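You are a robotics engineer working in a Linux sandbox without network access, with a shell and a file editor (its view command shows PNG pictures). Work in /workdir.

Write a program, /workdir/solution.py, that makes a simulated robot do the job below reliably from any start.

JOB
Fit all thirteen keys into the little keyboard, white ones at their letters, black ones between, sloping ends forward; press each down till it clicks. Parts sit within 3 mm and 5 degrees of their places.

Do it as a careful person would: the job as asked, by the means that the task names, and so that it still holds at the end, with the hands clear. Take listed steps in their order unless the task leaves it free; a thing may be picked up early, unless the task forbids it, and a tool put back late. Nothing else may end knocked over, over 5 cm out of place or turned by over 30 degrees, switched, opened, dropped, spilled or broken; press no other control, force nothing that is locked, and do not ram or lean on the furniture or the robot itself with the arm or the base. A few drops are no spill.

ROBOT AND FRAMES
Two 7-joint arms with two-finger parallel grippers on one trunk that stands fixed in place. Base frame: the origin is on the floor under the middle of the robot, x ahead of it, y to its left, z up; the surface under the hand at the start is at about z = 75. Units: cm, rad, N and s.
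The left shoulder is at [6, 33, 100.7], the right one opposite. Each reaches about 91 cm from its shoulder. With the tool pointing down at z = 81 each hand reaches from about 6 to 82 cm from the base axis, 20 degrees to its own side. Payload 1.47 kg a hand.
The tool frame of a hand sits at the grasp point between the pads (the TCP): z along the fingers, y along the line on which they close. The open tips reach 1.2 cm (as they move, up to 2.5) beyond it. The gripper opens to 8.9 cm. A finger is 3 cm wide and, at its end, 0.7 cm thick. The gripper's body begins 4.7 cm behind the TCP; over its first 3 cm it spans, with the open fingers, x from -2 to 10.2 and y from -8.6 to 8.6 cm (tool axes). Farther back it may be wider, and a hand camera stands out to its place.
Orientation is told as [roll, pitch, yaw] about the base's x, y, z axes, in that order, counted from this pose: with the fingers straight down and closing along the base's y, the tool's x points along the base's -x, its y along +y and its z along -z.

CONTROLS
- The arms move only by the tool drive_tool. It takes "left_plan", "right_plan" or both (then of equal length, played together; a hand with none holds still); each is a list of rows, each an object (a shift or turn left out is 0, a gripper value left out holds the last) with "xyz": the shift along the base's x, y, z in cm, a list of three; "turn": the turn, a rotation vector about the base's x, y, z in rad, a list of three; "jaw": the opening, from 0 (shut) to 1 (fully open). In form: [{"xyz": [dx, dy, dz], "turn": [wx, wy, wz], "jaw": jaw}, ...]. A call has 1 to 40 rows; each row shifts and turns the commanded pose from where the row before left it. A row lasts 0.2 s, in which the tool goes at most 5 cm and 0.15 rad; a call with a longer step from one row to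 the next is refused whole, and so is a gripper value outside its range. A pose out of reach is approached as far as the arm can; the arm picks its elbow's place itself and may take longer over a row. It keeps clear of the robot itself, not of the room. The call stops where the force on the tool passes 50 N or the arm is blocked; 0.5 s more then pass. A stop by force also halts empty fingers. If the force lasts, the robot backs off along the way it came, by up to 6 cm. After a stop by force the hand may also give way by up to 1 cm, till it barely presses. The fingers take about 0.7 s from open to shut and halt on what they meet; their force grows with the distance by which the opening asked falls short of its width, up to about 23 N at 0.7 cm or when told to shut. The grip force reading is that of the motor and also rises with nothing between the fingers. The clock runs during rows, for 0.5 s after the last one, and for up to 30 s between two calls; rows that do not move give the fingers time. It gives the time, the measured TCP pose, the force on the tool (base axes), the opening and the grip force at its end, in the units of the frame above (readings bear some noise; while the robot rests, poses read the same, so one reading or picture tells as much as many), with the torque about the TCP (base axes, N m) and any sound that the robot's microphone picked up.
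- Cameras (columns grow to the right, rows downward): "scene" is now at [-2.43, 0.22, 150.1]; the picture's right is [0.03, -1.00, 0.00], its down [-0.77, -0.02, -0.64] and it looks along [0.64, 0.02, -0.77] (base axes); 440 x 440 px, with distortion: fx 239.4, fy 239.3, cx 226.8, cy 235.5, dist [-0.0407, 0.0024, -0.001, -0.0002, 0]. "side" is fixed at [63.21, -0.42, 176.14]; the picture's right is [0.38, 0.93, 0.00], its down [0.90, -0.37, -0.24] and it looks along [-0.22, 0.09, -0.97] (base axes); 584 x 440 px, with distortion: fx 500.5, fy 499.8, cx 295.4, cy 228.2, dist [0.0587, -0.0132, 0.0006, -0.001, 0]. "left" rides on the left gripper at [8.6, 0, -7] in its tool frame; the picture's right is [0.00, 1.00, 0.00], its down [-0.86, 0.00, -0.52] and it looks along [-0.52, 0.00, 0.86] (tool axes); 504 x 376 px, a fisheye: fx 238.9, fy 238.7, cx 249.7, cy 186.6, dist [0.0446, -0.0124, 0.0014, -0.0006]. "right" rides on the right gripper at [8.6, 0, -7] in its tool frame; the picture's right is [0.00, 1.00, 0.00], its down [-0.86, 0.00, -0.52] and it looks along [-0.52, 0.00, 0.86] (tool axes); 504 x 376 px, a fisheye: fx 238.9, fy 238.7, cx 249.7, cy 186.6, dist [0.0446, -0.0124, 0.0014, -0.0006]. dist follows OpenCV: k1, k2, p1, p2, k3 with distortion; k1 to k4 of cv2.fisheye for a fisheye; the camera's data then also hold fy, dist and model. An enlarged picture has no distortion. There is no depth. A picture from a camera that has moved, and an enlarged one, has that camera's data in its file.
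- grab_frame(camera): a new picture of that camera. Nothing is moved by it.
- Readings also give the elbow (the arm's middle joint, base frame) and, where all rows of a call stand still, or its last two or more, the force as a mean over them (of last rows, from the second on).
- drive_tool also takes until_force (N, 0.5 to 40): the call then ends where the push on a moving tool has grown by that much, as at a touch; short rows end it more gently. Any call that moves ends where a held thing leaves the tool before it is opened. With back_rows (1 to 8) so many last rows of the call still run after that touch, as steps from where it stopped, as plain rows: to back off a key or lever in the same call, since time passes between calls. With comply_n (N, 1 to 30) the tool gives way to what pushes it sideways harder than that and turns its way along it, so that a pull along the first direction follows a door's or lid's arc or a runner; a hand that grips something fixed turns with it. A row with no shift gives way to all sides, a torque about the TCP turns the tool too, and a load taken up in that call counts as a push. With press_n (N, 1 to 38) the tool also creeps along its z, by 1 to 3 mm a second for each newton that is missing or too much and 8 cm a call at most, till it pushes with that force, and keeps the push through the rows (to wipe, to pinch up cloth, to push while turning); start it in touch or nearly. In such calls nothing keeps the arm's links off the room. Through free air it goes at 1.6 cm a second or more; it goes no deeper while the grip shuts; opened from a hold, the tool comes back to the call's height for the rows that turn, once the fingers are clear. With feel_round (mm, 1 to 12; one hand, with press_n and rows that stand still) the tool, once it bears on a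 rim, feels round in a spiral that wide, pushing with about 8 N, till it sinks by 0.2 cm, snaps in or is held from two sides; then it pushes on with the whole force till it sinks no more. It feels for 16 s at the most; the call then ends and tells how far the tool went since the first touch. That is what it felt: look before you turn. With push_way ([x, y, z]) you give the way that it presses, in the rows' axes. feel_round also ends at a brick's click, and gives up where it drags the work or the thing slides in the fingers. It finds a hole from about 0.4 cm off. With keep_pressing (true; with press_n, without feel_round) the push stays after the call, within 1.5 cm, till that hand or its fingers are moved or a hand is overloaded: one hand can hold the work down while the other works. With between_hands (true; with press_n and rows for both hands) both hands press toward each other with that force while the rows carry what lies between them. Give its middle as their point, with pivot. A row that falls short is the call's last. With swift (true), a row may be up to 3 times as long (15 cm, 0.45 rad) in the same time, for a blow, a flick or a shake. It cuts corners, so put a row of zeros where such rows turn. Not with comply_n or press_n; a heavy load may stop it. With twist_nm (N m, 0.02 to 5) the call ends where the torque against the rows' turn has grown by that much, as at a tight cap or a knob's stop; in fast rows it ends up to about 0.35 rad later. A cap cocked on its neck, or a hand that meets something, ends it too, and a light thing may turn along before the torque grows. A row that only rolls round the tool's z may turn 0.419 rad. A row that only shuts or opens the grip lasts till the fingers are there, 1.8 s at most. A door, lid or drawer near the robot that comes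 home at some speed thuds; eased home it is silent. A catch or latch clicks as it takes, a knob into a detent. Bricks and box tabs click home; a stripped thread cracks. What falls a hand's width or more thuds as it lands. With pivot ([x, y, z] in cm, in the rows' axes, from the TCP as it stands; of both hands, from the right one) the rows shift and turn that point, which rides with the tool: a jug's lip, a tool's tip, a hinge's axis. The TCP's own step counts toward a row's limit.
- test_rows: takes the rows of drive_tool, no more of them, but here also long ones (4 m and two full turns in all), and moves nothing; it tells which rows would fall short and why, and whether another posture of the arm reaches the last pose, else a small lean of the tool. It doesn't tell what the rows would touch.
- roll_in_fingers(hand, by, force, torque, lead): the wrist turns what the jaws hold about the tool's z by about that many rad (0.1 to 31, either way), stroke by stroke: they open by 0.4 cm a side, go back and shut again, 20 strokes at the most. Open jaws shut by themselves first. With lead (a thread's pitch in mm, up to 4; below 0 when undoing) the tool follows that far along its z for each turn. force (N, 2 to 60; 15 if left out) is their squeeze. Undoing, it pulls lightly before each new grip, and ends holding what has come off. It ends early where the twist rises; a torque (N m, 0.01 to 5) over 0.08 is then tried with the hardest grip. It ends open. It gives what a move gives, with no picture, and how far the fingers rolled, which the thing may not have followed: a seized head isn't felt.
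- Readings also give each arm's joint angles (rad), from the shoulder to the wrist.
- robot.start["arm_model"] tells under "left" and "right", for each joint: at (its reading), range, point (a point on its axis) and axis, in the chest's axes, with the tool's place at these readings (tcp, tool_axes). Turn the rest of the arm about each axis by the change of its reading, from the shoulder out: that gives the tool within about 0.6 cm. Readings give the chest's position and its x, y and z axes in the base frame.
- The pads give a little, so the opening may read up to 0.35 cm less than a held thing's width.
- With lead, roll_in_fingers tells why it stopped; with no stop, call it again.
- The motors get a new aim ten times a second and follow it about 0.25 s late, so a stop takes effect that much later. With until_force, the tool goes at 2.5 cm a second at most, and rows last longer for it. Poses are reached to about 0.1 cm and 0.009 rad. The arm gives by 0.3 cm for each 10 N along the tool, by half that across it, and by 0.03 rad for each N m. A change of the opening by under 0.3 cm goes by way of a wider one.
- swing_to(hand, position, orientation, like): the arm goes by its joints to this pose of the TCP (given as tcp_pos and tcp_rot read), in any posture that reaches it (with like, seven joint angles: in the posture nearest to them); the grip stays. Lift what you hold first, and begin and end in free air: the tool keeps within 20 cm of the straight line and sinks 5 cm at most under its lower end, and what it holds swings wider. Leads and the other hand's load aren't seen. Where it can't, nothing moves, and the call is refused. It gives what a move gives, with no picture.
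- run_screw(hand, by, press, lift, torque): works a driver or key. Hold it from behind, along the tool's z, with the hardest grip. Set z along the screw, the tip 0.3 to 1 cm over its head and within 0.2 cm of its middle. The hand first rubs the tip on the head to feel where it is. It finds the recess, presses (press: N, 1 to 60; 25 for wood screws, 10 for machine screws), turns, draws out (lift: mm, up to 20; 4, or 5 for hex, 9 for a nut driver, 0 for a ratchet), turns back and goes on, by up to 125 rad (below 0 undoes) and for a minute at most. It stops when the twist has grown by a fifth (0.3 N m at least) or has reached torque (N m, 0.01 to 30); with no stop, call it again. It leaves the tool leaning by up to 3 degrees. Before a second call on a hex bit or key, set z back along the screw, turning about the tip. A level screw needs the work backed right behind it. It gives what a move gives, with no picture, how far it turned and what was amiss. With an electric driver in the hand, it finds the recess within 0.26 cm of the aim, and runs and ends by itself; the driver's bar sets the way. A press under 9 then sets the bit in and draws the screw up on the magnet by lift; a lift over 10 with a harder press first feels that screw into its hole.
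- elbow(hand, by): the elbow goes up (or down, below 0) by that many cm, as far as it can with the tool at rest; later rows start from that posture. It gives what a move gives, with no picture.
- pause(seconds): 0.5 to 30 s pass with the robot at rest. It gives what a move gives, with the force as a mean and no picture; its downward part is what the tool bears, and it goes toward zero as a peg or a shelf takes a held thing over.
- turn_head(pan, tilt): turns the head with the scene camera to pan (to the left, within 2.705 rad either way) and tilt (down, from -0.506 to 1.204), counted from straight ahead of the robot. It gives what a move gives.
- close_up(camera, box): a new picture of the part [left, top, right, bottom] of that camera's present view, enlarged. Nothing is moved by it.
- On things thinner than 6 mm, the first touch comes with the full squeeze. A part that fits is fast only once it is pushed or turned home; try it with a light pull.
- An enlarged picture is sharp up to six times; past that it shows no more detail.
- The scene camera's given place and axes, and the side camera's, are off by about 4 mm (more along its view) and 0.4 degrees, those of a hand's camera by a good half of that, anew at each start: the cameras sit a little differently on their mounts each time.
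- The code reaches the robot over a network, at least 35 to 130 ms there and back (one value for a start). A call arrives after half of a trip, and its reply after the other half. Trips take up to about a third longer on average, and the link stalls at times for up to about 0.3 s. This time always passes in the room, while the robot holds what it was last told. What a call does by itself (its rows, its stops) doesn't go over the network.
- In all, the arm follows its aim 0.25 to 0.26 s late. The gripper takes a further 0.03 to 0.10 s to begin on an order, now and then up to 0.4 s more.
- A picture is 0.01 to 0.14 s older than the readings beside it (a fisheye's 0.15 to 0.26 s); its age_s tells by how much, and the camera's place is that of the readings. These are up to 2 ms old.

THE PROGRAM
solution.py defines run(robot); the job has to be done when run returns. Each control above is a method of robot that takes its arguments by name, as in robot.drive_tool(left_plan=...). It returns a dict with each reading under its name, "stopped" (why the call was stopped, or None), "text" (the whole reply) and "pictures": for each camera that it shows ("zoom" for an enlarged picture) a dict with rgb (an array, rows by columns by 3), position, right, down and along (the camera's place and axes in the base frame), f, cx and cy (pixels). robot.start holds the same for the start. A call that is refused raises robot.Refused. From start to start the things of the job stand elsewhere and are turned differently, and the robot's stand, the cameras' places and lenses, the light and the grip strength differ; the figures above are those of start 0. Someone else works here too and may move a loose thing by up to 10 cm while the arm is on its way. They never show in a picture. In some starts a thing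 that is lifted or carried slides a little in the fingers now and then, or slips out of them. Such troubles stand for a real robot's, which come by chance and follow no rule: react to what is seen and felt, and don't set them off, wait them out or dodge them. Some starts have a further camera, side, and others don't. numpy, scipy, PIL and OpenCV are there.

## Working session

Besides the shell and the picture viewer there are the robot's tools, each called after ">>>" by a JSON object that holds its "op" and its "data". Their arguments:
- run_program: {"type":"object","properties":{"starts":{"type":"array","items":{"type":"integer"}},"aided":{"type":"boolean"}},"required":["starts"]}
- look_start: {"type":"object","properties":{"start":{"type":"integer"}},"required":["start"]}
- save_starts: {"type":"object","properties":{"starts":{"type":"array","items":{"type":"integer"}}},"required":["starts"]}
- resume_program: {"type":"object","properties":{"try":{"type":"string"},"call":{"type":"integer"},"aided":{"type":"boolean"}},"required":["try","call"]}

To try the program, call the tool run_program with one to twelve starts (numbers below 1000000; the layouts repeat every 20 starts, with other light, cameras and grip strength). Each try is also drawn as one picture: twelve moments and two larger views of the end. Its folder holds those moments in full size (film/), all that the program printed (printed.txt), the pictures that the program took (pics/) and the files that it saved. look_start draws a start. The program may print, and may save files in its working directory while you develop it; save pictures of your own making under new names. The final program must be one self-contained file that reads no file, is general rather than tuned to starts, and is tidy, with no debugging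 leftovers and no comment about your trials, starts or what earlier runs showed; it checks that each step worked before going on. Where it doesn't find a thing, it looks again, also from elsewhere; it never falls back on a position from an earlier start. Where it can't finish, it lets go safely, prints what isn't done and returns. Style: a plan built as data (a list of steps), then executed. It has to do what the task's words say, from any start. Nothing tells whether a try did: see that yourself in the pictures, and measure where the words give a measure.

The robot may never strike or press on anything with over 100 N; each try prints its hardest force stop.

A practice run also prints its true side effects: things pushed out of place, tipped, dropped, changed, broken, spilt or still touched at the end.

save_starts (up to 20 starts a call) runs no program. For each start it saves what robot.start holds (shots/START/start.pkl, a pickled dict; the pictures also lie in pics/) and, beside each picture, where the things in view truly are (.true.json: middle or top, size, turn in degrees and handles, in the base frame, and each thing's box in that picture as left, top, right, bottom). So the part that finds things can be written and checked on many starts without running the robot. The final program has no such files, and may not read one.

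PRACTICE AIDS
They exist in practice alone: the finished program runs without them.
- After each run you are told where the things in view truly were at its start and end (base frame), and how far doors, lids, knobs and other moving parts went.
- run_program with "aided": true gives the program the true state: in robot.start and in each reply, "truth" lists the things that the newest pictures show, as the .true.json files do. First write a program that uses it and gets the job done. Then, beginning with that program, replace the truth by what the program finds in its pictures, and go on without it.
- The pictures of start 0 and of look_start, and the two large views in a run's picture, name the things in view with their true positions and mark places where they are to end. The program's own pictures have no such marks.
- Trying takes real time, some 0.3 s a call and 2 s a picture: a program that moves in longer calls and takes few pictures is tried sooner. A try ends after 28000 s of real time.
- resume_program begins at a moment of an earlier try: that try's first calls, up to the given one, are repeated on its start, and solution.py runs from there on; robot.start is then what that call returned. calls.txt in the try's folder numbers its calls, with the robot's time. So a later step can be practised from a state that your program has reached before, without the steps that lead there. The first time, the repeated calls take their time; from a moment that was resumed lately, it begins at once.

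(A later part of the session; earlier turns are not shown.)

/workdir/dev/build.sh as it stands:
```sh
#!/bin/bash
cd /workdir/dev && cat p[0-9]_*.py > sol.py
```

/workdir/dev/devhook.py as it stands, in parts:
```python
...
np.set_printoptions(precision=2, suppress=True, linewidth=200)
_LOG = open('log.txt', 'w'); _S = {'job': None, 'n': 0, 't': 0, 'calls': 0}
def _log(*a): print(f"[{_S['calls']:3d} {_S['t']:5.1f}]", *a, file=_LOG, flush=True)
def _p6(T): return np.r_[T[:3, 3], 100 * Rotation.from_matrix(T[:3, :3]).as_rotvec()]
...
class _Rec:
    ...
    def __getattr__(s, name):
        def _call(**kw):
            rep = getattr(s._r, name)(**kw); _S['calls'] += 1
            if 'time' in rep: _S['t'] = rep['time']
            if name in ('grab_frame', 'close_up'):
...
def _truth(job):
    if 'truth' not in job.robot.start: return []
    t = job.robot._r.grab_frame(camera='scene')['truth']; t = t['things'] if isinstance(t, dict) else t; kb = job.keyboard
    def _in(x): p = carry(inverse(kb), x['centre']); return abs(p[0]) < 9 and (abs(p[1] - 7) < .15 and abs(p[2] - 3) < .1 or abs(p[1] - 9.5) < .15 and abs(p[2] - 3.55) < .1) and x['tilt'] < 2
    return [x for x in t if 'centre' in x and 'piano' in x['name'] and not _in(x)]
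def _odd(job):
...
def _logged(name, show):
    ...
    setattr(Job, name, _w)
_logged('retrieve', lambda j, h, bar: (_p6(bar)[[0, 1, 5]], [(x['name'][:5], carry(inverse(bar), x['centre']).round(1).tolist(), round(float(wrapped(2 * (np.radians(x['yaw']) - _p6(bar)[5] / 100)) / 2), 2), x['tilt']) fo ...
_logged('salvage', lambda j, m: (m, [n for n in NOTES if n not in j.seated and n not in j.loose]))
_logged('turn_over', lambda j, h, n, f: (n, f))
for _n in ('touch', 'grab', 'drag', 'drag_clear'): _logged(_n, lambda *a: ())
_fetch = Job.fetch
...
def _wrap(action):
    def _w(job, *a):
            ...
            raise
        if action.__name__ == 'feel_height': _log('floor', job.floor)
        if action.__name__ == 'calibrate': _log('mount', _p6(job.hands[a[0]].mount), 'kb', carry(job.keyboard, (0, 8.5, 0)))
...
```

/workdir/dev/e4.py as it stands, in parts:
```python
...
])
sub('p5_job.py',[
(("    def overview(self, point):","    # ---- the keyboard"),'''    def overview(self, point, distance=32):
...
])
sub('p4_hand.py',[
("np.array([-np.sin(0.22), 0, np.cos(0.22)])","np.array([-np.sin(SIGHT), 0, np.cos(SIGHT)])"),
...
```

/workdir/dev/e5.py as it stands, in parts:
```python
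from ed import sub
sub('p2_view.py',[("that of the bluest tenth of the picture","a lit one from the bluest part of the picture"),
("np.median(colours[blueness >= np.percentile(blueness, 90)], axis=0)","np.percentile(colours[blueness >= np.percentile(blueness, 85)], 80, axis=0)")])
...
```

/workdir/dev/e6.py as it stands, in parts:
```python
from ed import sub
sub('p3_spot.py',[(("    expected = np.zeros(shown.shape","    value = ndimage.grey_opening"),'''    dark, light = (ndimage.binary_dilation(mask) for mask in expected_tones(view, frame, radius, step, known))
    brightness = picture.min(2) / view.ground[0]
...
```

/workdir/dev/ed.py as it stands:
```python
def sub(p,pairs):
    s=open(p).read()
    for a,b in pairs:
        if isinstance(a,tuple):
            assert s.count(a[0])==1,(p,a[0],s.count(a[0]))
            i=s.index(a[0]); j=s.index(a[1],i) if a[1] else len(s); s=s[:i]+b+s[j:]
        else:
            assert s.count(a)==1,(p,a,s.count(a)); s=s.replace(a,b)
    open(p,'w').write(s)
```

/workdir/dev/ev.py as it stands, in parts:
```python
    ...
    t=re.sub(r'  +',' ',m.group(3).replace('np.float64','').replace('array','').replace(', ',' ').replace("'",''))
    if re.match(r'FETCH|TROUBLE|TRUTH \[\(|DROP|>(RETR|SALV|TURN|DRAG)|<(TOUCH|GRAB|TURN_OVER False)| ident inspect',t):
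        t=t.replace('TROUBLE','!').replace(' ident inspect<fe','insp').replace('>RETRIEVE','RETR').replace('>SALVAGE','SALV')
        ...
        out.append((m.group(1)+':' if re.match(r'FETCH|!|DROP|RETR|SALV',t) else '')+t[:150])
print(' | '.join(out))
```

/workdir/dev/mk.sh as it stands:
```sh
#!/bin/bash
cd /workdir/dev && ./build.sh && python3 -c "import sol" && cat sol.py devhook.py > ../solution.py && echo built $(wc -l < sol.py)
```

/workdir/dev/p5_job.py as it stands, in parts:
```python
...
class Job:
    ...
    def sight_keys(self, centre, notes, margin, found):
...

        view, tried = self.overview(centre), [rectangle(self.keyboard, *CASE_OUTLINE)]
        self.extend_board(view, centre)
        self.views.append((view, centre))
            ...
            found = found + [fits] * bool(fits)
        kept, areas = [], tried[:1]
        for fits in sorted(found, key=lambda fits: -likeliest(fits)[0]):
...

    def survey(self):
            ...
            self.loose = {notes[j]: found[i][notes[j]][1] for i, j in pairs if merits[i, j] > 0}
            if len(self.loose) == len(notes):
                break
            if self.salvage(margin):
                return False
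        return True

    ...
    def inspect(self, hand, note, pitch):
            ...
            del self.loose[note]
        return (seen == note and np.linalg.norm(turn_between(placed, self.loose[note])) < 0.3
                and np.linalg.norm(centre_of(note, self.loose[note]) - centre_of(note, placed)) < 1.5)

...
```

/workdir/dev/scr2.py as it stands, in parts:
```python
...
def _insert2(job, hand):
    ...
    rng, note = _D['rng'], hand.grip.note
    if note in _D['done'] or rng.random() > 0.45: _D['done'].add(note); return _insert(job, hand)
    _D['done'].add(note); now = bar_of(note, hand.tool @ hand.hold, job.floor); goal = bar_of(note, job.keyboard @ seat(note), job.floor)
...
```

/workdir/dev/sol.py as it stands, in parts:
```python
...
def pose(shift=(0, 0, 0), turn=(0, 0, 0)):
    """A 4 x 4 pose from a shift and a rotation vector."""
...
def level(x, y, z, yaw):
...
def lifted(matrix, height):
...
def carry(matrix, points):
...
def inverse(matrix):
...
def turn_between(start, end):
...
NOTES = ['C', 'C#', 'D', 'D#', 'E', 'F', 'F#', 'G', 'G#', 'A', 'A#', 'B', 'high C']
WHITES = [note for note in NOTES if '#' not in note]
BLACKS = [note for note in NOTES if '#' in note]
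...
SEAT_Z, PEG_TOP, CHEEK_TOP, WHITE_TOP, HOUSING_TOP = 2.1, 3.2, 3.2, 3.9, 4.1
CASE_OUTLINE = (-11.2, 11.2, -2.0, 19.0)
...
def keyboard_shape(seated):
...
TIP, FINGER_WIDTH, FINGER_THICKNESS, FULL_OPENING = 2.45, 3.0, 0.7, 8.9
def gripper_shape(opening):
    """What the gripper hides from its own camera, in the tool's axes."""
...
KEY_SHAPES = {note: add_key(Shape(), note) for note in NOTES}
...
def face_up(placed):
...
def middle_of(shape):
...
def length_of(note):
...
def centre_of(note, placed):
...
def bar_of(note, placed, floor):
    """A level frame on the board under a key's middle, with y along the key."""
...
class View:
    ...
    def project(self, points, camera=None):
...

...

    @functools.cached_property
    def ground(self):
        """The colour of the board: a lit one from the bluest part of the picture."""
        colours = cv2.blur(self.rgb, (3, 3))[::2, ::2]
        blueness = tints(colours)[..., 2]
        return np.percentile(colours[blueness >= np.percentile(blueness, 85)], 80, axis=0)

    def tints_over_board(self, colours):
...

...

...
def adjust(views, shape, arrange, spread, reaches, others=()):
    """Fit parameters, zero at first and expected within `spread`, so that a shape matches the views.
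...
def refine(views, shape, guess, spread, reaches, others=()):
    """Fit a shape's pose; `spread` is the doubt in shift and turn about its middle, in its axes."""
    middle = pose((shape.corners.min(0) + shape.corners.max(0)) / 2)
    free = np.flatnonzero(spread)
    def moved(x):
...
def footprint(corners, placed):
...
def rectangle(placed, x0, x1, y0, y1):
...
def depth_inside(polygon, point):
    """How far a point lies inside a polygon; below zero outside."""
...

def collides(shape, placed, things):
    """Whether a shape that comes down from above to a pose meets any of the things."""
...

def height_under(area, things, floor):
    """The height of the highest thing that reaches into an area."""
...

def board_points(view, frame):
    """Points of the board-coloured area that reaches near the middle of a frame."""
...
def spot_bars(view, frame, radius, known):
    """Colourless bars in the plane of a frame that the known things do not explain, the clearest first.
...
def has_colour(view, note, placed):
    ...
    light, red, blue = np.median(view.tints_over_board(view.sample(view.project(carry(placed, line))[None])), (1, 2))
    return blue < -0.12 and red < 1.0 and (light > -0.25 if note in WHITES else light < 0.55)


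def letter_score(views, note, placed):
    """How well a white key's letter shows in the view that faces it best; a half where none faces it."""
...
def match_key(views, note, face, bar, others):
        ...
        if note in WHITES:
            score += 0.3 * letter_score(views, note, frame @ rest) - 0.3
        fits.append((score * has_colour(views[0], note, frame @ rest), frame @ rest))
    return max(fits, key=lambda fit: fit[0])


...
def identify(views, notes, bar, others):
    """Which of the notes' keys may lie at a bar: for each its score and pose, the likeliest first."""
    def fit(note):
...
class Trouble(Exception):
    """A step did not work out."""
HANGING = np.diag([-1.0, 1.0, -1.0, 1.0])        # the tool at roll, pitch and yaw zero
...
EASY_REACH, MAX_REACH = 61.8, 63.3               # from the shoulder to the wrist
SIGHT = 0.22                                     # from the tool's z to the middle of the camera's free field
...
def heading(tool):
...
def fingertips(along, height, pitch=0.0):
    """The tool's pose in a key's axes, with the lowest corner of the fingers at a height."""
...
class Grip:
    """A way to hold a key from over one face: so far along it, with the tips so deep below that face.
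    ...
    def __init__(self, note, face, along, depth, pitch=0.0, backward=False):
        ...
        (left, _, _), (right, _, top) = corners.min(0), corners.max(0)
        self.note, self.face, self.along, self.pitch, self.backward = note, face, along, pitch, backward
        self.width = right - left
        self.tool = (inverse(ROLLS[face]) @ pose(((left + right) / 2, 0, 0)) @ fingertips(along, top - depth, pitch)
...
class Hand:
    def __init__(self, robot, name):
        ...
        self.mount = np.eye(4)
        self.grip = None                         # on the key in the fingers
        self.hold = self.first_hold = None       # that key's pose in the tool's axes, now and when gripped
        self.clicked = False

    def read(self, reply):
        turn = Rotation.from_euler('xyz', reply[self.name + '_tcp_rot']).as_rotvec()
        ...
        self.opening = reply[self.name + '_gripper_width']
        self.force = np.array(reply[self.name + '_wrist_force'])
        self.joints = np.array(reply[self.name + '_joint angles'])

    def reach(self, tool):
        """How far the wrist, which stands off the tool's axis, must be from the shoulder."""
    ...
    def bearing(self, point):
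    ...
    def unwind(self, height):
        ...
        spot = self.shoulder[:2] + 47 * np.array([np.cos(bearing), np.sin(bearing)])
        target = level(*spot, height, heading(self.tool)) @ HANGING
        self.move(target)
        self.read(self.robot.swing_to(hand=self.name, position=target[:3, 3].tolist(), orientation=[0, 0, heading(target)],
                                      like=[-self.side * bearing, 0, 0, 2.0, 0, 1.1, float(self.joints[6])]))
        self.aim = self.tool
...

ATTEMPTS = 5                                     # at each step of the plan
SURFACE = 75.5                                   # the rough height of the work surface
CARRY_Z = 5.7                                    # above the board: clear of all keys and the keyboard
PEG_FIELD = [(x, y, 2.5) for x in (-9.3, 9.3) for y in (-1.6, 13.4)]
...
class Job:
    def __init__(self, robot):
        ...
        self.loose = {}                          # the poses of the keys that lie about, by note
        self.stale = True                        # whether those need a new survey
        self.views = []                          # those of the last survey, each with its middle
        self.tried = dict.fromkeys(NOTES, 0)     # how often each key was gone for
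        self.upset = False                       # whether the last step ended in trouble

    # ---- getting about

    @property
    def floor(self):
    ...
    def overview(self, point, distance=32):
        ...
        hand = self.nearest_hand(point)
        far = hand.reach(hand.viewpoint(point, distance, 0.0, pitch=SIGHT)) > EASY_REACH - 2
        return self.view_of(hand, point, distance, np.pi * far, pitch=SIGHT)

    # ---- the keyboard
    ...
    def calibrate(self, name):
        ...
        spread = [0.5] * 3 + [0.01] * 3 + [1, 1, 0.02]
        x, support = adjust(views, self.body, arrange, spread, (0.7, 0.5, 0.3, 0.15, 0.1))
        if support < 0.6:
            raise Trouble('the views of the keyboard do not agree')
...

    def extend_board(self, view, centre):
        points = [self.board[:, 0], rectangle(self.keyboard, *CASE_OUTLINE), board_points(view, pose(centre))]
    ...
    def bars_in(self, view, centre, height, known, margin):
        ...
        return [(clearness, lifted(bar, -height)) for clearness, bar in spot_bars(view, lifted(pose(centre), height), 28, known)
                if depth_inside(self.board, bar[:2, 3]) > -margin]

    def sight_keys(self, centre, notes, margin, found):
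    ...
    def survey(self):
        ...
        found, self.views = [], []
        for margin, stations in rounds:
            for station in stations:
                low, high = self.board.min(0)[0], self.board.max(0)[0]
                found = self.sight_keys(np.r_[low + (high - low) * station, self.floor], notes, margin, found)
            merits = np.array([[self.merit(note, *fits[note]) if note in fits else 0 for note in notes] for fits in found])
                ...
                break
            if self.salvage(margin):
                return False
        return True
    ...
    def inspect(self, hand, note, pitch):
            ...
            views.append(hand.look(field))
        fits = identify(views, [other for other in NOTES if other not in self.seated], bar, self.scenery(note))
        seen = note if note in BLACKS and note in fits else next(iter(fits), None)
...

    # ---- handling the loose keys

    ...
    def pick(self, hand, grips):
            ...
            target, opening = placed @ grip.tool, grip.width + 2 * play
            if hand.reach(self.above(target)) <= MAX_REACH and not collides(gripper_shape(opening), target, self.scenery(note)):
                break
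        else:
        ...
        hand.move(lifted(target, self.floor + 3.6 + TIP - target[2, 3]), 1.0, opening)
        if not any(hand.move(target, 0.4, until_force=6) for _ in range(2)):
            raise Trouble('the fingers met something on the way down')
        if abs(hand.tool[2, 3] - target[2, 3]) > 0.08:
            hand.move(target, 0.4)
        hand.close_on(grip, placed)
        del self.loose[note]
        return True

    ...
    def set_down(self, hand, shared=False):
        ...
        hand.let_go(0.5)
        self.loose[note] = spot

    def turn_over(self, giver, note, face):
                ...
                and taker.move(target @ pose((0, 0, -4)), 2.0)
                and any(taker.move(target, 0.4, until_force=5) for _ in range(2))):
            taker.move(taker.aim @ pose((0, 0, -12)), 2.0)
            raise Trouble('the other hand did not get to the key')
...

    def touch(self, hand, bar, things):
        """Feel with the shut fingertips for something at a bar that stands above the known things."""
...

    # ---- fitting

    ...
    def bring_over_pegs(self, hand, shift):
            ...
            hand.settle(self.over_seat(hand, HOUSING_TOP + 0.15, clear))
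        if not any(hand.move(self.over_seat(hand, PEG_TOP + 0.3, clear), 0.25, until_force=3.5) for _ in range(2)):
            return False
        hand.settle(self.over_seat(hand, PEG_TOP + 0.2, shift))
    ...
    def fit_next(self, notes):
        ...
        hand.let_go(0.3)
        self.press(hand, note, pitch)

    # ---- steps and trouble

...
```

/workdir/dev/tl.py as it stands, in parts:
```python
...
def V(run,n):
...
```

View /workdir/runs/008_start39/film.png

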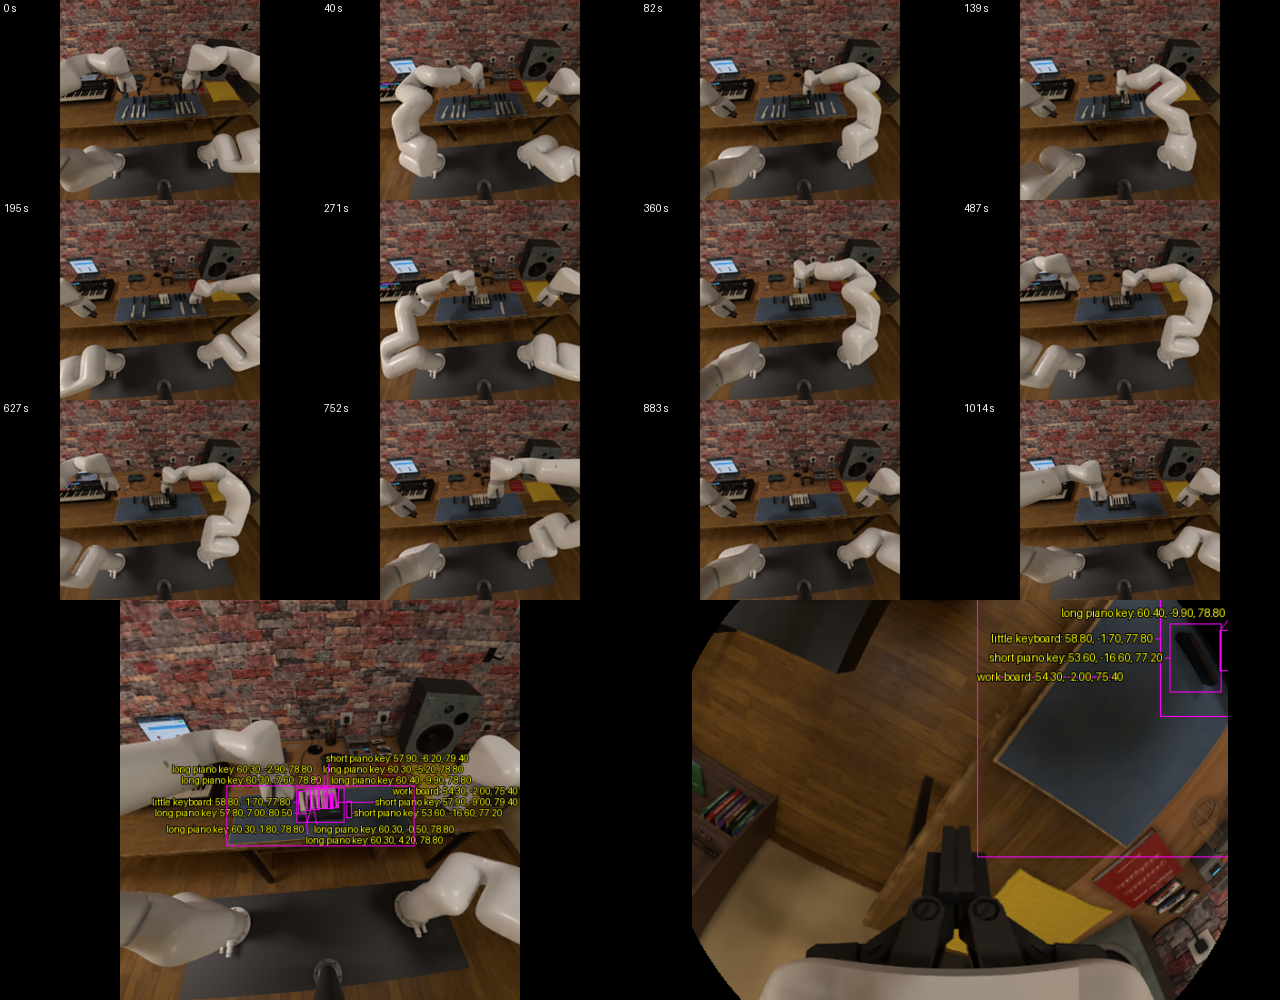

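```bash
cd /workdir/dev; cp p5_job.py p5_v2.txt; cat > fix1.py <<'E'
from ed import sub
sub('p2_view.py',[
('''    @functools.cached_property
    def crisp_edges(self):''','''    @functools.cached_property
    def bare_board(self):
        return self.tints_over_board(cv2.blur(self.rgb, (3, 3)))[2] > -0.25

    @functools.cached_property
    def crisp_edges(self):'''),
("middle = pose((shape.corners.min(0) + shape.corners.max(0)) / 2)","middle = pose(middle_of(shape))"),
])
sub('p3_spot.py',[
(('def collides(','def height_under('),''),
('''def board_points(''','''def room_below(shape, placed, things, floor):
    """How far a shape can come down from a pose before it meets one of the things or the floor."""
    return min(carry(placed, block)[:, 2].min() - height_under(footprint(block, placed), things, floor)
               for block in shape.blocks)


def board_points('''),
('''    return blue < -0.12 and red < 1.0 and (light > -0.25 if note in WHITES else light < 0.55)
''','''    return blue < -0.12 and (light > -0.25 and red < 1.0 if note in WHITES else light < 0.55 and red < 0.87)


def stands_out(view, note, placed):
    """How much more of the board shows round a key at a pose than within its outline, from 0 to 1."""
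    inside = np.zeros(view.rgb.shape[:2], np.uint8)
    cv2.fillConvexPoly(inside, cv2.convexHull(view.project(carry(placed, KEY_SHAPES[note].corners)).astype(np.int32)), 1)
    around = cv2.dilate(inside, np.ones((21, 21))) > inside
    return max(view.bare_board[around].mean() - view.bare_board[inside > 0].mean(), 0) if around.any() else 0
'''),
('''            score += 0.3 * letter_score(views, note, frame @ rest) - 0.3
''','''            score += 0.3 * letter_score(views, note, frame @ rest) - 0.3
        else:
            score += 0.2 * stands_out(views[0], note, frame @ rest) - 0.04
'''),
])
sub('p4_hand.py',[
('''        self.note, self.face, self.along, self.pitch, self.backward = note, face, along, pitch, backward
''','''        self.note, self.face, self.along, self.depth, self.pitch = note, face, along, depth, pitch
'''),
('''        self.clicked = False

''','''        self.lost = None                         # the last key that slipped out, and its pose just then
        self.clicked = False

'''),
('''        self.joints = np.array(reply[self.name + '_joint angles'])
''','''        self.joints = np.array(reply[self.name + '_joint angles'])
        self.clock = reply['time']
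'''),
('''        self.force = np.array(reply[self.name + '_wrist_force'])
''',''),
('''            self.grip = None
            raise Trouble('the key slipped out of the fingers')
        return arrived
''','''            self.lost, self.grip = (self.grip.note, self.tool @ self.hold), None
            raise Trouble('the key slipped out of the fingers')
        return arrived

    def feel_to(self, target, step, force):
        """Go to a pose unless something is in the way; a touch counts when it is felt twice."""
        return any(self.move(target, step, until_force=force) for _ in range(2))
'''),
('''        target = level(*spot, height, heading(self.tool)) @ HANGING
        self.move(target)
''','''        twist = float(np.clip(self.joints[6] + 2.9, 0.8, 5.0))
        target = level(*spot, height, bearing + self.side * twist) @ HANGING
        self.move(target)
'''),
("2.0, 0, 1.1, float(self.joints[6])]","2.0, 0, 1.1, twist - 2.9]"),
])
sub('p5_job.py',[
('''ATTEMPTS = 5                                     # at each step of the plan
''','''ATTEMPTS = 8                                     # at each step of the plan
PATIENCE = 4000                                  # no new search begins after so many seconds
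'''),
('''CARRY_Z = 5.7 ''','''BOARD_THICKNESS = 0.8
CARRY_Z = 5.7 '''),
('''        self.upset = False                       # whether the last step ended in trouble
''','''        self.upset = False                       # whether the last step ended in trouble
        self.goal = None                         # the place of the key that is being gone for
        self.setbacks = []                       # the places where that came to nothing
'''),
('''        far = hand.reach(hand.viewpoint(point, distance, 0.0, pitch=SIGHT)) > EASY_REACH - 2
        return self.view_of(hand, point, distance, np.pi * far, pitch=SIGHT)
''','''        yaw = hand.side * max(hand.side * hand.bearing(point) + 0.3, 0)
        far = hand.reach(hand.viewpoint(point, distance, yaw, pitch=SIGHT)) > EASY_REACH - 2
        return self.view_of(hand, point, distance, np.pi if far else yaw, pitch=SIGHT)
'''),
('''        x, support = adjust(views, self.body, arrange, spread, (0.7, 0.5, 0.3, 0.15, 0.1))
''','''        x, support = max((adjust(views, self.body, arrange, spread, np.geomspace(widest, 0.1, 8))
                          for widest in (0.7, 1.2, 2.0, 2.8)), key=lambda fit: fit[1])
'''),
('''    def extend_board(self, view, centre):''','''    def floor_at(self, bar):
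        return self.floor - BOARD_THICKNESS * (depth_inside(self.board, bar[:2, 3]) < 0)

    def setbacks_at(self, bar):
        return sum(np.linalg.norm((bar - place)[:2, 3]) < 2.5 for place in self.setbacks)

    def extend_board(self, view, centre):'''),
('''                if depth_inside(self.board, bar[:2, 3]) > -margin]
''','''                if depth_inside(self.board, bar[:2, 3]) > -margin and self.setbacks_at(bar) < 3]
'''),
('''        for margin, stations in rounds:
''','''        for margin, stations in rounds:
            if max(hand.clock for hand in self.hands.values()) > PATIENCE:
                raise Trouble('the search has taken too long')
'''),
('''            if self.salvage(margin):
''','''            if self.salvage([note for note in notes if note not in self.loose], thorough=margin > 0):
'''),
(('''        fits = identify(views, [other for other in NOTES''','''    # ---- handling the loose keys'''),
'''        rivals = [other for other in NOTES if other not in self.seated and (other == note or not face)]
        fits = identify(views, rivals, bar, self.scenery(note))
        seen = next(iter(fits), None)
        if note in fits and (note in BLACKS or face_up(fits[seen][1])):
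            seen = note
        if seen is None or (seen in WHITES) != (note in WHITES):
            raise Trouble('the key is not where it was')
        self.loose[note] = self.loose.get(seen)
        self.loose[seen] = fits[seen][1]
        if self.loose[note] is None:
            del self.loose[note]
        if seen != note:
            return None
        return (np.linalg.norm(turn_between(placed, self.loose[note])) < 0.3
                and np.linalg.norm(centre_of(note, self.loose[note]) - centre_of(note, placed)) < 1.5)

'''),
('''            if hand.reach(self.above(target)) <= MAX_REACH and not collides(gripper_shape(opening), target, self.scenery(note)):
''','''            if hand.reach(self.above(target)) <= MAX_REACH \\
                    and room_below(gripper_shape(opening), target, self.scenery(note), self.floor) > 0:
'''),
('''        if not any(hand.move(target, 0.4, until_force=6) for _ in range(2)):
            raise Trouble('the fingers met something on the way down')
        if abs(hand.tool[2, 3] - target[2, 3]) > 0.08:
            hand.move(target, 0.4)
        hand.close_on(grip, placed)
        del self.loose[note]
''','''        if hand.feel_to(target, 0.4, 6):
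            if abs(hand.tool[2, 3] - target[2, 3]) > 0.08:
                hand.move(target, 0.4)
        elif grip.depth - (hand.tool[2, 3] - target[2, 3]) < 0.6 * grip.depth:
            raise Trouble('the fingers met something on the way down')
        hand.close_on(grip, placed)
        del self.loose[note]
        self.goal = None
'''),
('''        self.loose[note] = spot
''','''        self.loose[note], self.setbacks = spot, []
'''),
('''                and any(taker.move(target, 0.4, until_force=5) for _ in range(2))):
''','''                and taker.feel_to(target, 0.4, 5)):
'''),
(('''    def touch(self, hand, bar, things):''','''    # ---- fitting'''),
'''    def shove(self, hand, bar, length, top, things):
        """Push a key lengthwise, with the flat of the shut fingers, till one end lies in the open.

        Tells whether there was room for that. `top` is the height of the key's top.
        """
        def tips(way, along, aside):
            return way @ pose((aside, along, 0)) @ level(0, 0, 0, np.pi / 2) @ fingertips(0, top - self.floor - 0.75)

        def cost(option):
            way, distance = option
            end = way @ pose((0, length / 2 + distance - 1.5, 0))
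            track = rectangle(way, -0.3, 0.3, length / 2, length / 2 + distance)
            return (height_under(track, things, floor) > top - 1, depth_inside(self.board, end[:2, 3]) < -1,
                    room_below(gripper_shape(4.5), end @ fingertips(0, 0.3), things, floor) < 0, distance)

        floor, begin = self.floor_at(bar), -length / 2 - 2.4
        for way, distance in sorted(itertools.product((bar, bar @ level(0, 0, 0, np.pi)), np.arange(3, 15, 1.5)), key=cost):
            stations = np.linspace(begin, distance - length / 2, 6)
            for aside in (0, 0.5, -0.5, 1, -1, 1.5, -1.5):
                path = [tips(way, along, aside) for along in stations]
                if all(hand.reach(self.above(tool)) <= MAX_REACH and room_below(gripper_shape(0), tool, things, floor) > 0
                       for tool in path):
                    flip = min((level(0, 0, 0, yaw) for yaw in (0, np.pi)), key=lambda flip: abs(hand.spin_to(path[0] @ flip)))
                    self.travel(hand, lifted(path[0] @ flip, 5.5), 0.0)
                    if hand.feel_to(path[0] @ flip, 0.4, 3):
                        hand.feel_to(path[-1] @ flip, 0.4, 3.5)
                    hand.move(pose(-0.5 * way[:3, 1]) @ hand.aim, 1.0)
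                    self.stale = True
                    return True
        return False

    def touch(self, hand, bar):
        """Feel with the shut fingertips for something at a bar that stands above the known things."""
        tips = min((bar @ level(0, 0, 0, yaw) @ fingertips(0, 8.5) for yaw in (0, np.pi)), key=lambda tips: abs(hand.spin_to(tips)))
        self.travel(hand, tips, 0.0)
        room = room_below(gripper_shape(0), tips, self.scenery(), self.floor_at(bar))
        hand.move(lifted(tips, min(4.5 - room, 0)), 0.4, until_force=2.5)
        return not hand.feel_to(lifted(tips, 0.3 - room), 0.15, 2)

    def grab(self, hand):
        """Grip what the fingertips have just touched; tells whether something like a key came up with them."""
        touched = hand.tool
        for opening in (4.8, 4.0, 3.2, 2.2):
            depth = min(room_below(gripper_shape(opening), touched, self.scenery(), self.floor_at(touched)), 1.0)
            if depth > 0.45:
                break
        else:
            return False
        hand.move(lifted(touched, 1.0), 1.0)
        hand.set_fingers(opening)
        hand.feel_to(lifted(touched, -depth), 0.2, 3)
        if hand.tool[2, 3] < touched[2, 3] - 0.35:
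            hand.set_fingers(0)
            if 0.8 < hand.opening < 3.3 and hand.move(lifted(hand.aim, 1.2), 0.2, until_force=5) and hand.opening > 0.8:
                hand.grip = Grip(WHITES[-1], 0, 7, 1.0)
                hand.hold = inverse(hand.tool) @ lifted(hand.tool @ inverse(hand.grip.tool), self.floor + 2.0 + TIP - hand.tool[2, 3])
                return True
            hand.let_go(0.4)
        return False

    def retrieve(self, bar, length):
        """Take a key at a bar by feel and lay it down, else shove it; tells whether anything was moved."""
        hand, tops = self.nearest_hand(bar[:3, 3]), []
        self.setbacks.append(bar)
        for along in (0, 2.5, -2.5):
            if self.touch(hand, bar @ pose((0, along, 0))):
                tops.append(hand.tool[2, 3] - TIP)
                if self.grab(hand):
                    self.set_down(hand)
                    return True
        lowest = self.floor_at(bar) + 1.24
        if not tops and room_below(gripper_shape(0), bar @ fingertips(0, lowest - self.floor), self.scenery(), -np.inf) > 0.5:
            self.setbacks += [bar] * 2
            return False
        return self.shove(hand, bar, length, min(tops, default=lowest), self.scenery())

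    def stray_bars(self, thorough):
        """Places where a key may lie on or against something: unexplained bars, then round where one fell."""
        bars = [bar for view, centre in self.views for bar in self.bars_in(view, centre, 3, self.scenery(), 2 + 2 * thorough)]
        tried = []
        for clearness, bar in sorted(bars, key=lambda bar: -bar[0]):
            if clearness < (0.35 if thorough else 0.45) or len(tried) == 4:
                break
            if any(depth_inside(area, bar[:2, 3]) > 0 for area in tried):
                continue
            tried.append(rectangle(bar, -2, 2, -6, 6))
            for _ in range(2):
                point = lifted(bar, 3)[:3, 3]
                near = [lifted(seen, -3) for _, seen in spot_bars(self.overview(point, 22), pose(point), 12, self.scenery())
                        if depth_inside(tried[-1], seen[:2, 3]) > -1]
                if not near or np.linalg.norm((bar - near[0])[:2, 3]) < 2:
                    break
                bar = near[0]
            yield from near[:1]

    def salvage(self, missing, thorough):
        """Move a key that cannot be made out to the open board; tells whether one was."""
        fallen = [bar_of(*hand.lost, self.floor) @ pose((aside, 0, 0)) for hand in self.hands.values() if hand.lost
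                  for aside in (0, 2.6, -2.6, 5.2, -5.2)]
        return any(self.retrieve(bar, max(map(length_of, missing)))
                   for bar in itertools.chain(self.stray_bars(thorough), fallen * thorough) if self.setbacks_at(bar) < 3)

    def fetch(self, note):
        """Get a key into a hand that can set it in; first stand it upright, in the open and within reach."""
        doubts = 0
        for _ in range(16):
            if self.stale or note not in self.loose:
                self.take_stock()
            if note not in self.loose:
                raise Trouble('the key was not found')
            self.goal = bar_of(note, self.loose[note], self.floor)
            if self.setbacks_at(self.goal):
                del self.loose[note]
                self.retrieve(self.goal, length_of(note))
                self.stale = True
                continue
            hand, pitch = self.choose_hand(note)
            agrees = self.inspect(hand, note, pitch)
            if agrees is None or (not agrees and doubts < 2):
                doubts += 1
                continue
            doubts, placed = 0, self.loose[note]
            face = face_up(placed)
            if face and self.turn_over(hand, note, 1 if face == 2 else 0):
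                continue
            if not face and self.pick(hand, self.seat_grips(note, pitch)):
                if hand.reach(self.over_seat(hand, CARRY_Z)) <= MAX_REACH:
                    return hand
                self.set_down(hand, shared=True)
            elif self.pick(hand, any_grips(note, face)):
                self.set_down(hand)
            elif not self.shove(hand, bar_of(note, placed, self.floor), length_of(note),
                                carry(placed, KEY_SHAPES[note].blocks[-1])[:, 2].max(), self.scenery(note)):
                raise Trouble('there is no room for the fingers beside the key')
        raise Trouble('no hand gets the key to its seat')

'''),
('''        if not any(hand.move(self.over_seat(hand, PEG_TOP + 0.3, clear), 0.25, until_force=3.5) for _ in range(2)):
''','''        if not hand.feel_to(self.over_seat(hand, PEG_TOP + 0.3, clear), 0.25, 3.5):
'''),
('''        self.press(hand, note, pitch)
''','''        self.press(hand, note, pitch)
        self.setbacks = []
'''),
('''        self.stale = True
        for hand in self.hands.values():
            if hand.grip:
                self.set_down(hand)
''','''        self.stale = True
        for hand in self.hands.values():
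            if hand.grip:
                self.set_down(hand)
        if self.goal is not None:
            self.setbacks.append(self.goal)
            self.goal = None
'''),
])
E
python3 fix1.py && ./build.sh && python3 -c "import sol" && grep -n "collides\|\.force\|backward" sol.py
```

```text
57:# Keyboard axes: x from its middle to the player's right, y backward from the front of the white
688:    The tool leans along the key by `pitch`; its camera is toward the key's front unless `backward`.
691:    def __init__(self, note, face, along, depth, pitch=0.0, backward=False):
698:                     @ level(0, 0, 0, np.pi * backward))
852:def end_grips(note, face, backward):
855:    return [Grip(note, face, along, depth, 0.0, backward) for along in (inset, length_of(note) - inset)]
1194:        backward = (stance @ inverse(end_grips(note, lying, False)[0].tool) @ end_grips(note, face, False)[0].tool)[2, 2] > 0
1195:        if not self.pick(giver, end_grips(note, lying, backward)):
1197:        grip = max(end_grips(note, face, backward), key=lambda grip: abs(grip.along - giver.grip.along))
```

```bash
cd /workdir/dev; cat > fix2.py <<'E'
from ed import sub
sub('p5_job.py',[
('''        if seen != note:
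            return None
        return (np.linalg.norm(turn_between(placed, self.loose[note])) < 0.3
''','''        return (seen == note and np.linalg.norm(turn_between(placed, self.loose[note])) < 0.3
'''),
('''            agrees = self.inspect(hand, note, pitch)
            if agrees is None or (not agrees and doubts < 2):
''','''            if not self.inspect(hand, note, pitch) and (doubts < 2 or note not in self.loose):
'''),
('''        elif grip.depth - (hand.tool[2, 3] - target[2, 3]) < 0.6 * grip.depth:''','''        elif hand.tool[2, 3] - target[2, 3] > grip.depth - 0.6:'''),
(''' > -margin and self.setbacks_at(bar) < 3]''',''' > -margin]'''),
('''        self.setbacks = []                       # the places where that came to nothing
''','''        self.setbacks = []                       # the places where that came to nothing
        self.phantoms = []                       # those where a key seemed to be, but none was felt
'''),
('''        view, tried = self.overview(centre), [rectangle(self.keyboard, *CASE_OUTLINE)]
''','''        view, case = self.overview(centre), rectangle(self.keyboard, *CASE_OUTLINE)
        tried = [case] + [rectangle(bar, -1.5, 1.5, -5, 5) for bar in self.phantoms]
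'''),
("kept, areas = [], tried[:1]","kept, areas = [], [case]"),
('''            if len(self.loose) == len(notes):
                break
''','''            if len(self.loose) == len(notes):
                for hand in self.hands.values():
                    hand.lost = None
                break
'''),
("self.loose[note], self.setbacks = spot, []","self.loose[note], self.setbacks, self.phantoms = spot, [], []"),
('''        self.press(hand, note, pitch)
        self.setbacks = []
''','''        self.press(hand, note, pitch)
        self.setbacks, self.phantoms = [], []
'''),
('''                self.retrieve(self.goal, length_of(note))
''','''                if not self.retrieve(self.goal, length_of(note)):
                    self.phantoms.append(self.goal)
'''),
(('''        lowest = self.floor_at(bar) + 1.24''','''    def stray_bars'''),'''        if tops:
            return self.shove(hand, bar, length, min(tops), self.scenery())
        self.setbacks += [bar] * 2
        top = self.floor_at(bar) + THINNEST
        out_of_touch = (height_under(rectangle(bar, -0.3, 0.3, -2, 2), self.scenery(), top) == top
                        and room_below(gripper_shape(0), bar @ fingertips(0, top - self.floor), self.scenery(), -np.inf) < 0.5)
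        return out_of_touch and self.shove(hand, bar, length, top, self.scenery())

'''),
('''BOARD_THICKNESS = 0.8
''','''BOARD_THICKNESS = 0.8
THINNEST = 1.24                                  # the height of a black key on its side
'''),
])
sub('devhook.py',[
("""_logged('retrieve', lambda j, h, bar: (""","""_logged('retrieve', lambda j, bar, l: ("""),
("""_logged('salvage', lambda j, m: (m, [n for n in NOTES if n not in j.seated and n not in j.loose]))""",
"""_salvage = Job.salvage
def _salvage2(j, missing, thorough): _log('>SALVAGE', thorough, missing); return _salvage(j, missing, thorough)
Job.salvage = _salvage2
_logged('shove', lambda j, h, bar, l, top, th: (_p6(bar)[[0, 1, 5]], round(top - j.floor, 1)))"""),
("('touch', 'grab', 'drag', 'drag_clear')","('touch', 'grab')"),
("""            rep = getattr(s._r, name)(**kw); _S['calls'] += 1
""","""            if _tm.time() - _T0 > _CAP: raise TimeoutError('cap')
            rep = getattr(s._r, name)(**kw); _S['calls'] += 1
"""),
("_LOG = open(","_T0 = _tm.time(); _CAP = 4200\n_LOG = open("),
("""    t = job.robot._r.grab_frame(camera='scene')['truth']; t = t['things'] if isinstance(t, dict) else t; kb = job.keyboard""",
"""    t = job.robot._r.grab_frame(camera='scene')['truth']; t = t['things'] if isinstance(t, dict) else t; kb = job.keyboard"""),
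("abs(p[1] - 7) < .15 and abs(p[2] - 3) < .1 or abs(p[1] - 9.5) < .15 and abs(p[2] - 3.55) < .1","abs(p[1] - 7) < .4 and abs(p[2] - 3) < .2 or abs(p[1] - 9.5) < .4 and abs(p[2] - 3.55) < .2"),
("        if action.__name__ == 'feel_height'","        if action.__name__ == 'fit_next' and 'truth' in job.robot.start and _S.get('odd'): _log('TRUTH', _odd(job))\n        if action.__name__ == 'feel_height'"),
])
E
python3 fix2.py; sed -i 's/RETR|SALV|TURN|DRAG/RETR|SALV|TURN|SHOVE/; s/<(TOUCH|GRAB|TURN_OVER False)/<(TOUCH|GRAB|TURN_OVER False|SHOVE False)/' ev.py; sed -i "s/print(' | '.join(out))/print(' | '.join(out).replace('<TOUCH False','t0').replace('<TOUCH True','t1').replace('<GRAB True','G1').replace('<GRAB False','G0').replace(' | t',' t').replace(' | G',' G'))/" ev.py; ./mk.sh; python3 - <<'E'
from tl import *
class R:
    Refused=Exception
d=V('012_start61',698)[1]
print(d['keyboard'][:3,3],d['seated'],{n:p6(bar_of(n,T,0))[[0,1,5]] for n,T in d['loose'].items()})
# dry test of shove planning
j=Job.__new__(Job); j.keyboard=d['keyboard']; j.seated=d['seated']; j.body=keyboard_shape(j.seated); j.loose={}; j.board=d['board']
class H:
    aim=np.eye(4)
    def reach(s,t): return 0
    def spin_to(s,t): return 0
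    def feel_to(s,t,*a): print('  feel',carry(inverse(j.keyboard),t[:3,3])-(0,0,TIP)); return True
    def move(s,*a): pass
j.travel=lambda *a:None
for x,y,L,top,yaw in ((12.5,13,9.05,1.24,0),(11.85,13,9.05,2.9,0),(11.85,5,9.05,2.9,0),(12.4,3,14,1.8,0),(12.4,9,14,1.8,0),(0,20.6,9.05,1.24,1.57),(5,9,14,5.7,.5)):
    t=time.time(); print((x,y,L,top)); print('  ',j.shove(H(),j.keyboard@level(x,y,0,yaw),L,j.floor+top,j.scenery()),round(time.time()-t,1))
E
```

```text
built 1503
[41.335  2.385 75.824] {'high C', 'B', 'G', 'D', 'E', 'C', 'F', 'A'} {'G#': array([ 58.515, -19.535,  -1.531]), 'A#': array([ 58.465, -24.528,  -1.623]), 'F#': array([ 54.341, -11.097,  -1.618]), 'C#': array([58.52 , 29.825, -1.486]), 'D#': array([58.484, 20.362, -1.686])}
(12.5, 13, 9.05, 1.24)
  feel [13.5    6.075  0.49 ]
  feel [13.5   14.475  0.49 ]
   True 0.1
(11.85, 13, 9.05, 2.9)
  feel [12.85   6.075  2.15 ]
  feel [12.85  14.475  2.15 ]
   True 0.1
(11.85, 5, 9.05, 2.9)
  feel [12.85  11.925  2.15 ]
  feel [12.85   3.525  2.15 ]
   True 0.1
(12.4, 3, 14, 1.8)
  feel [13.4  12.4   1.05]
  feel [13.4   7.    1.05]
   True 0.1
(12.4, 9, 14, 1.8)
  feel [12.9  -0.4   1.05]
  feel [12.9   9.5   1.05]
   True 0.1
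(0, 20.6, 9.05, 1.24)
  feel [ 6.925 21.094  0.49 ]
  feel [-5.975 21.105  0.49 ]
   True 0.1
(5, 9, 14, 5.7)
  feel [ 0.493 17.249  4.95 ]
  feel [5.24  8.561 4.95 ]
   True 0.1
```

```bash
cd /workdir/dev; sed -i 's/rng.random() > 0.45/rng.random() > 0.3/' scr2.py; ./mk.sh; cat scr2.py >> ../solution.py; python3 -c "
import ast;ast.parse(open('/workdir/solution.py').read())"
```

```text
built 1503
```

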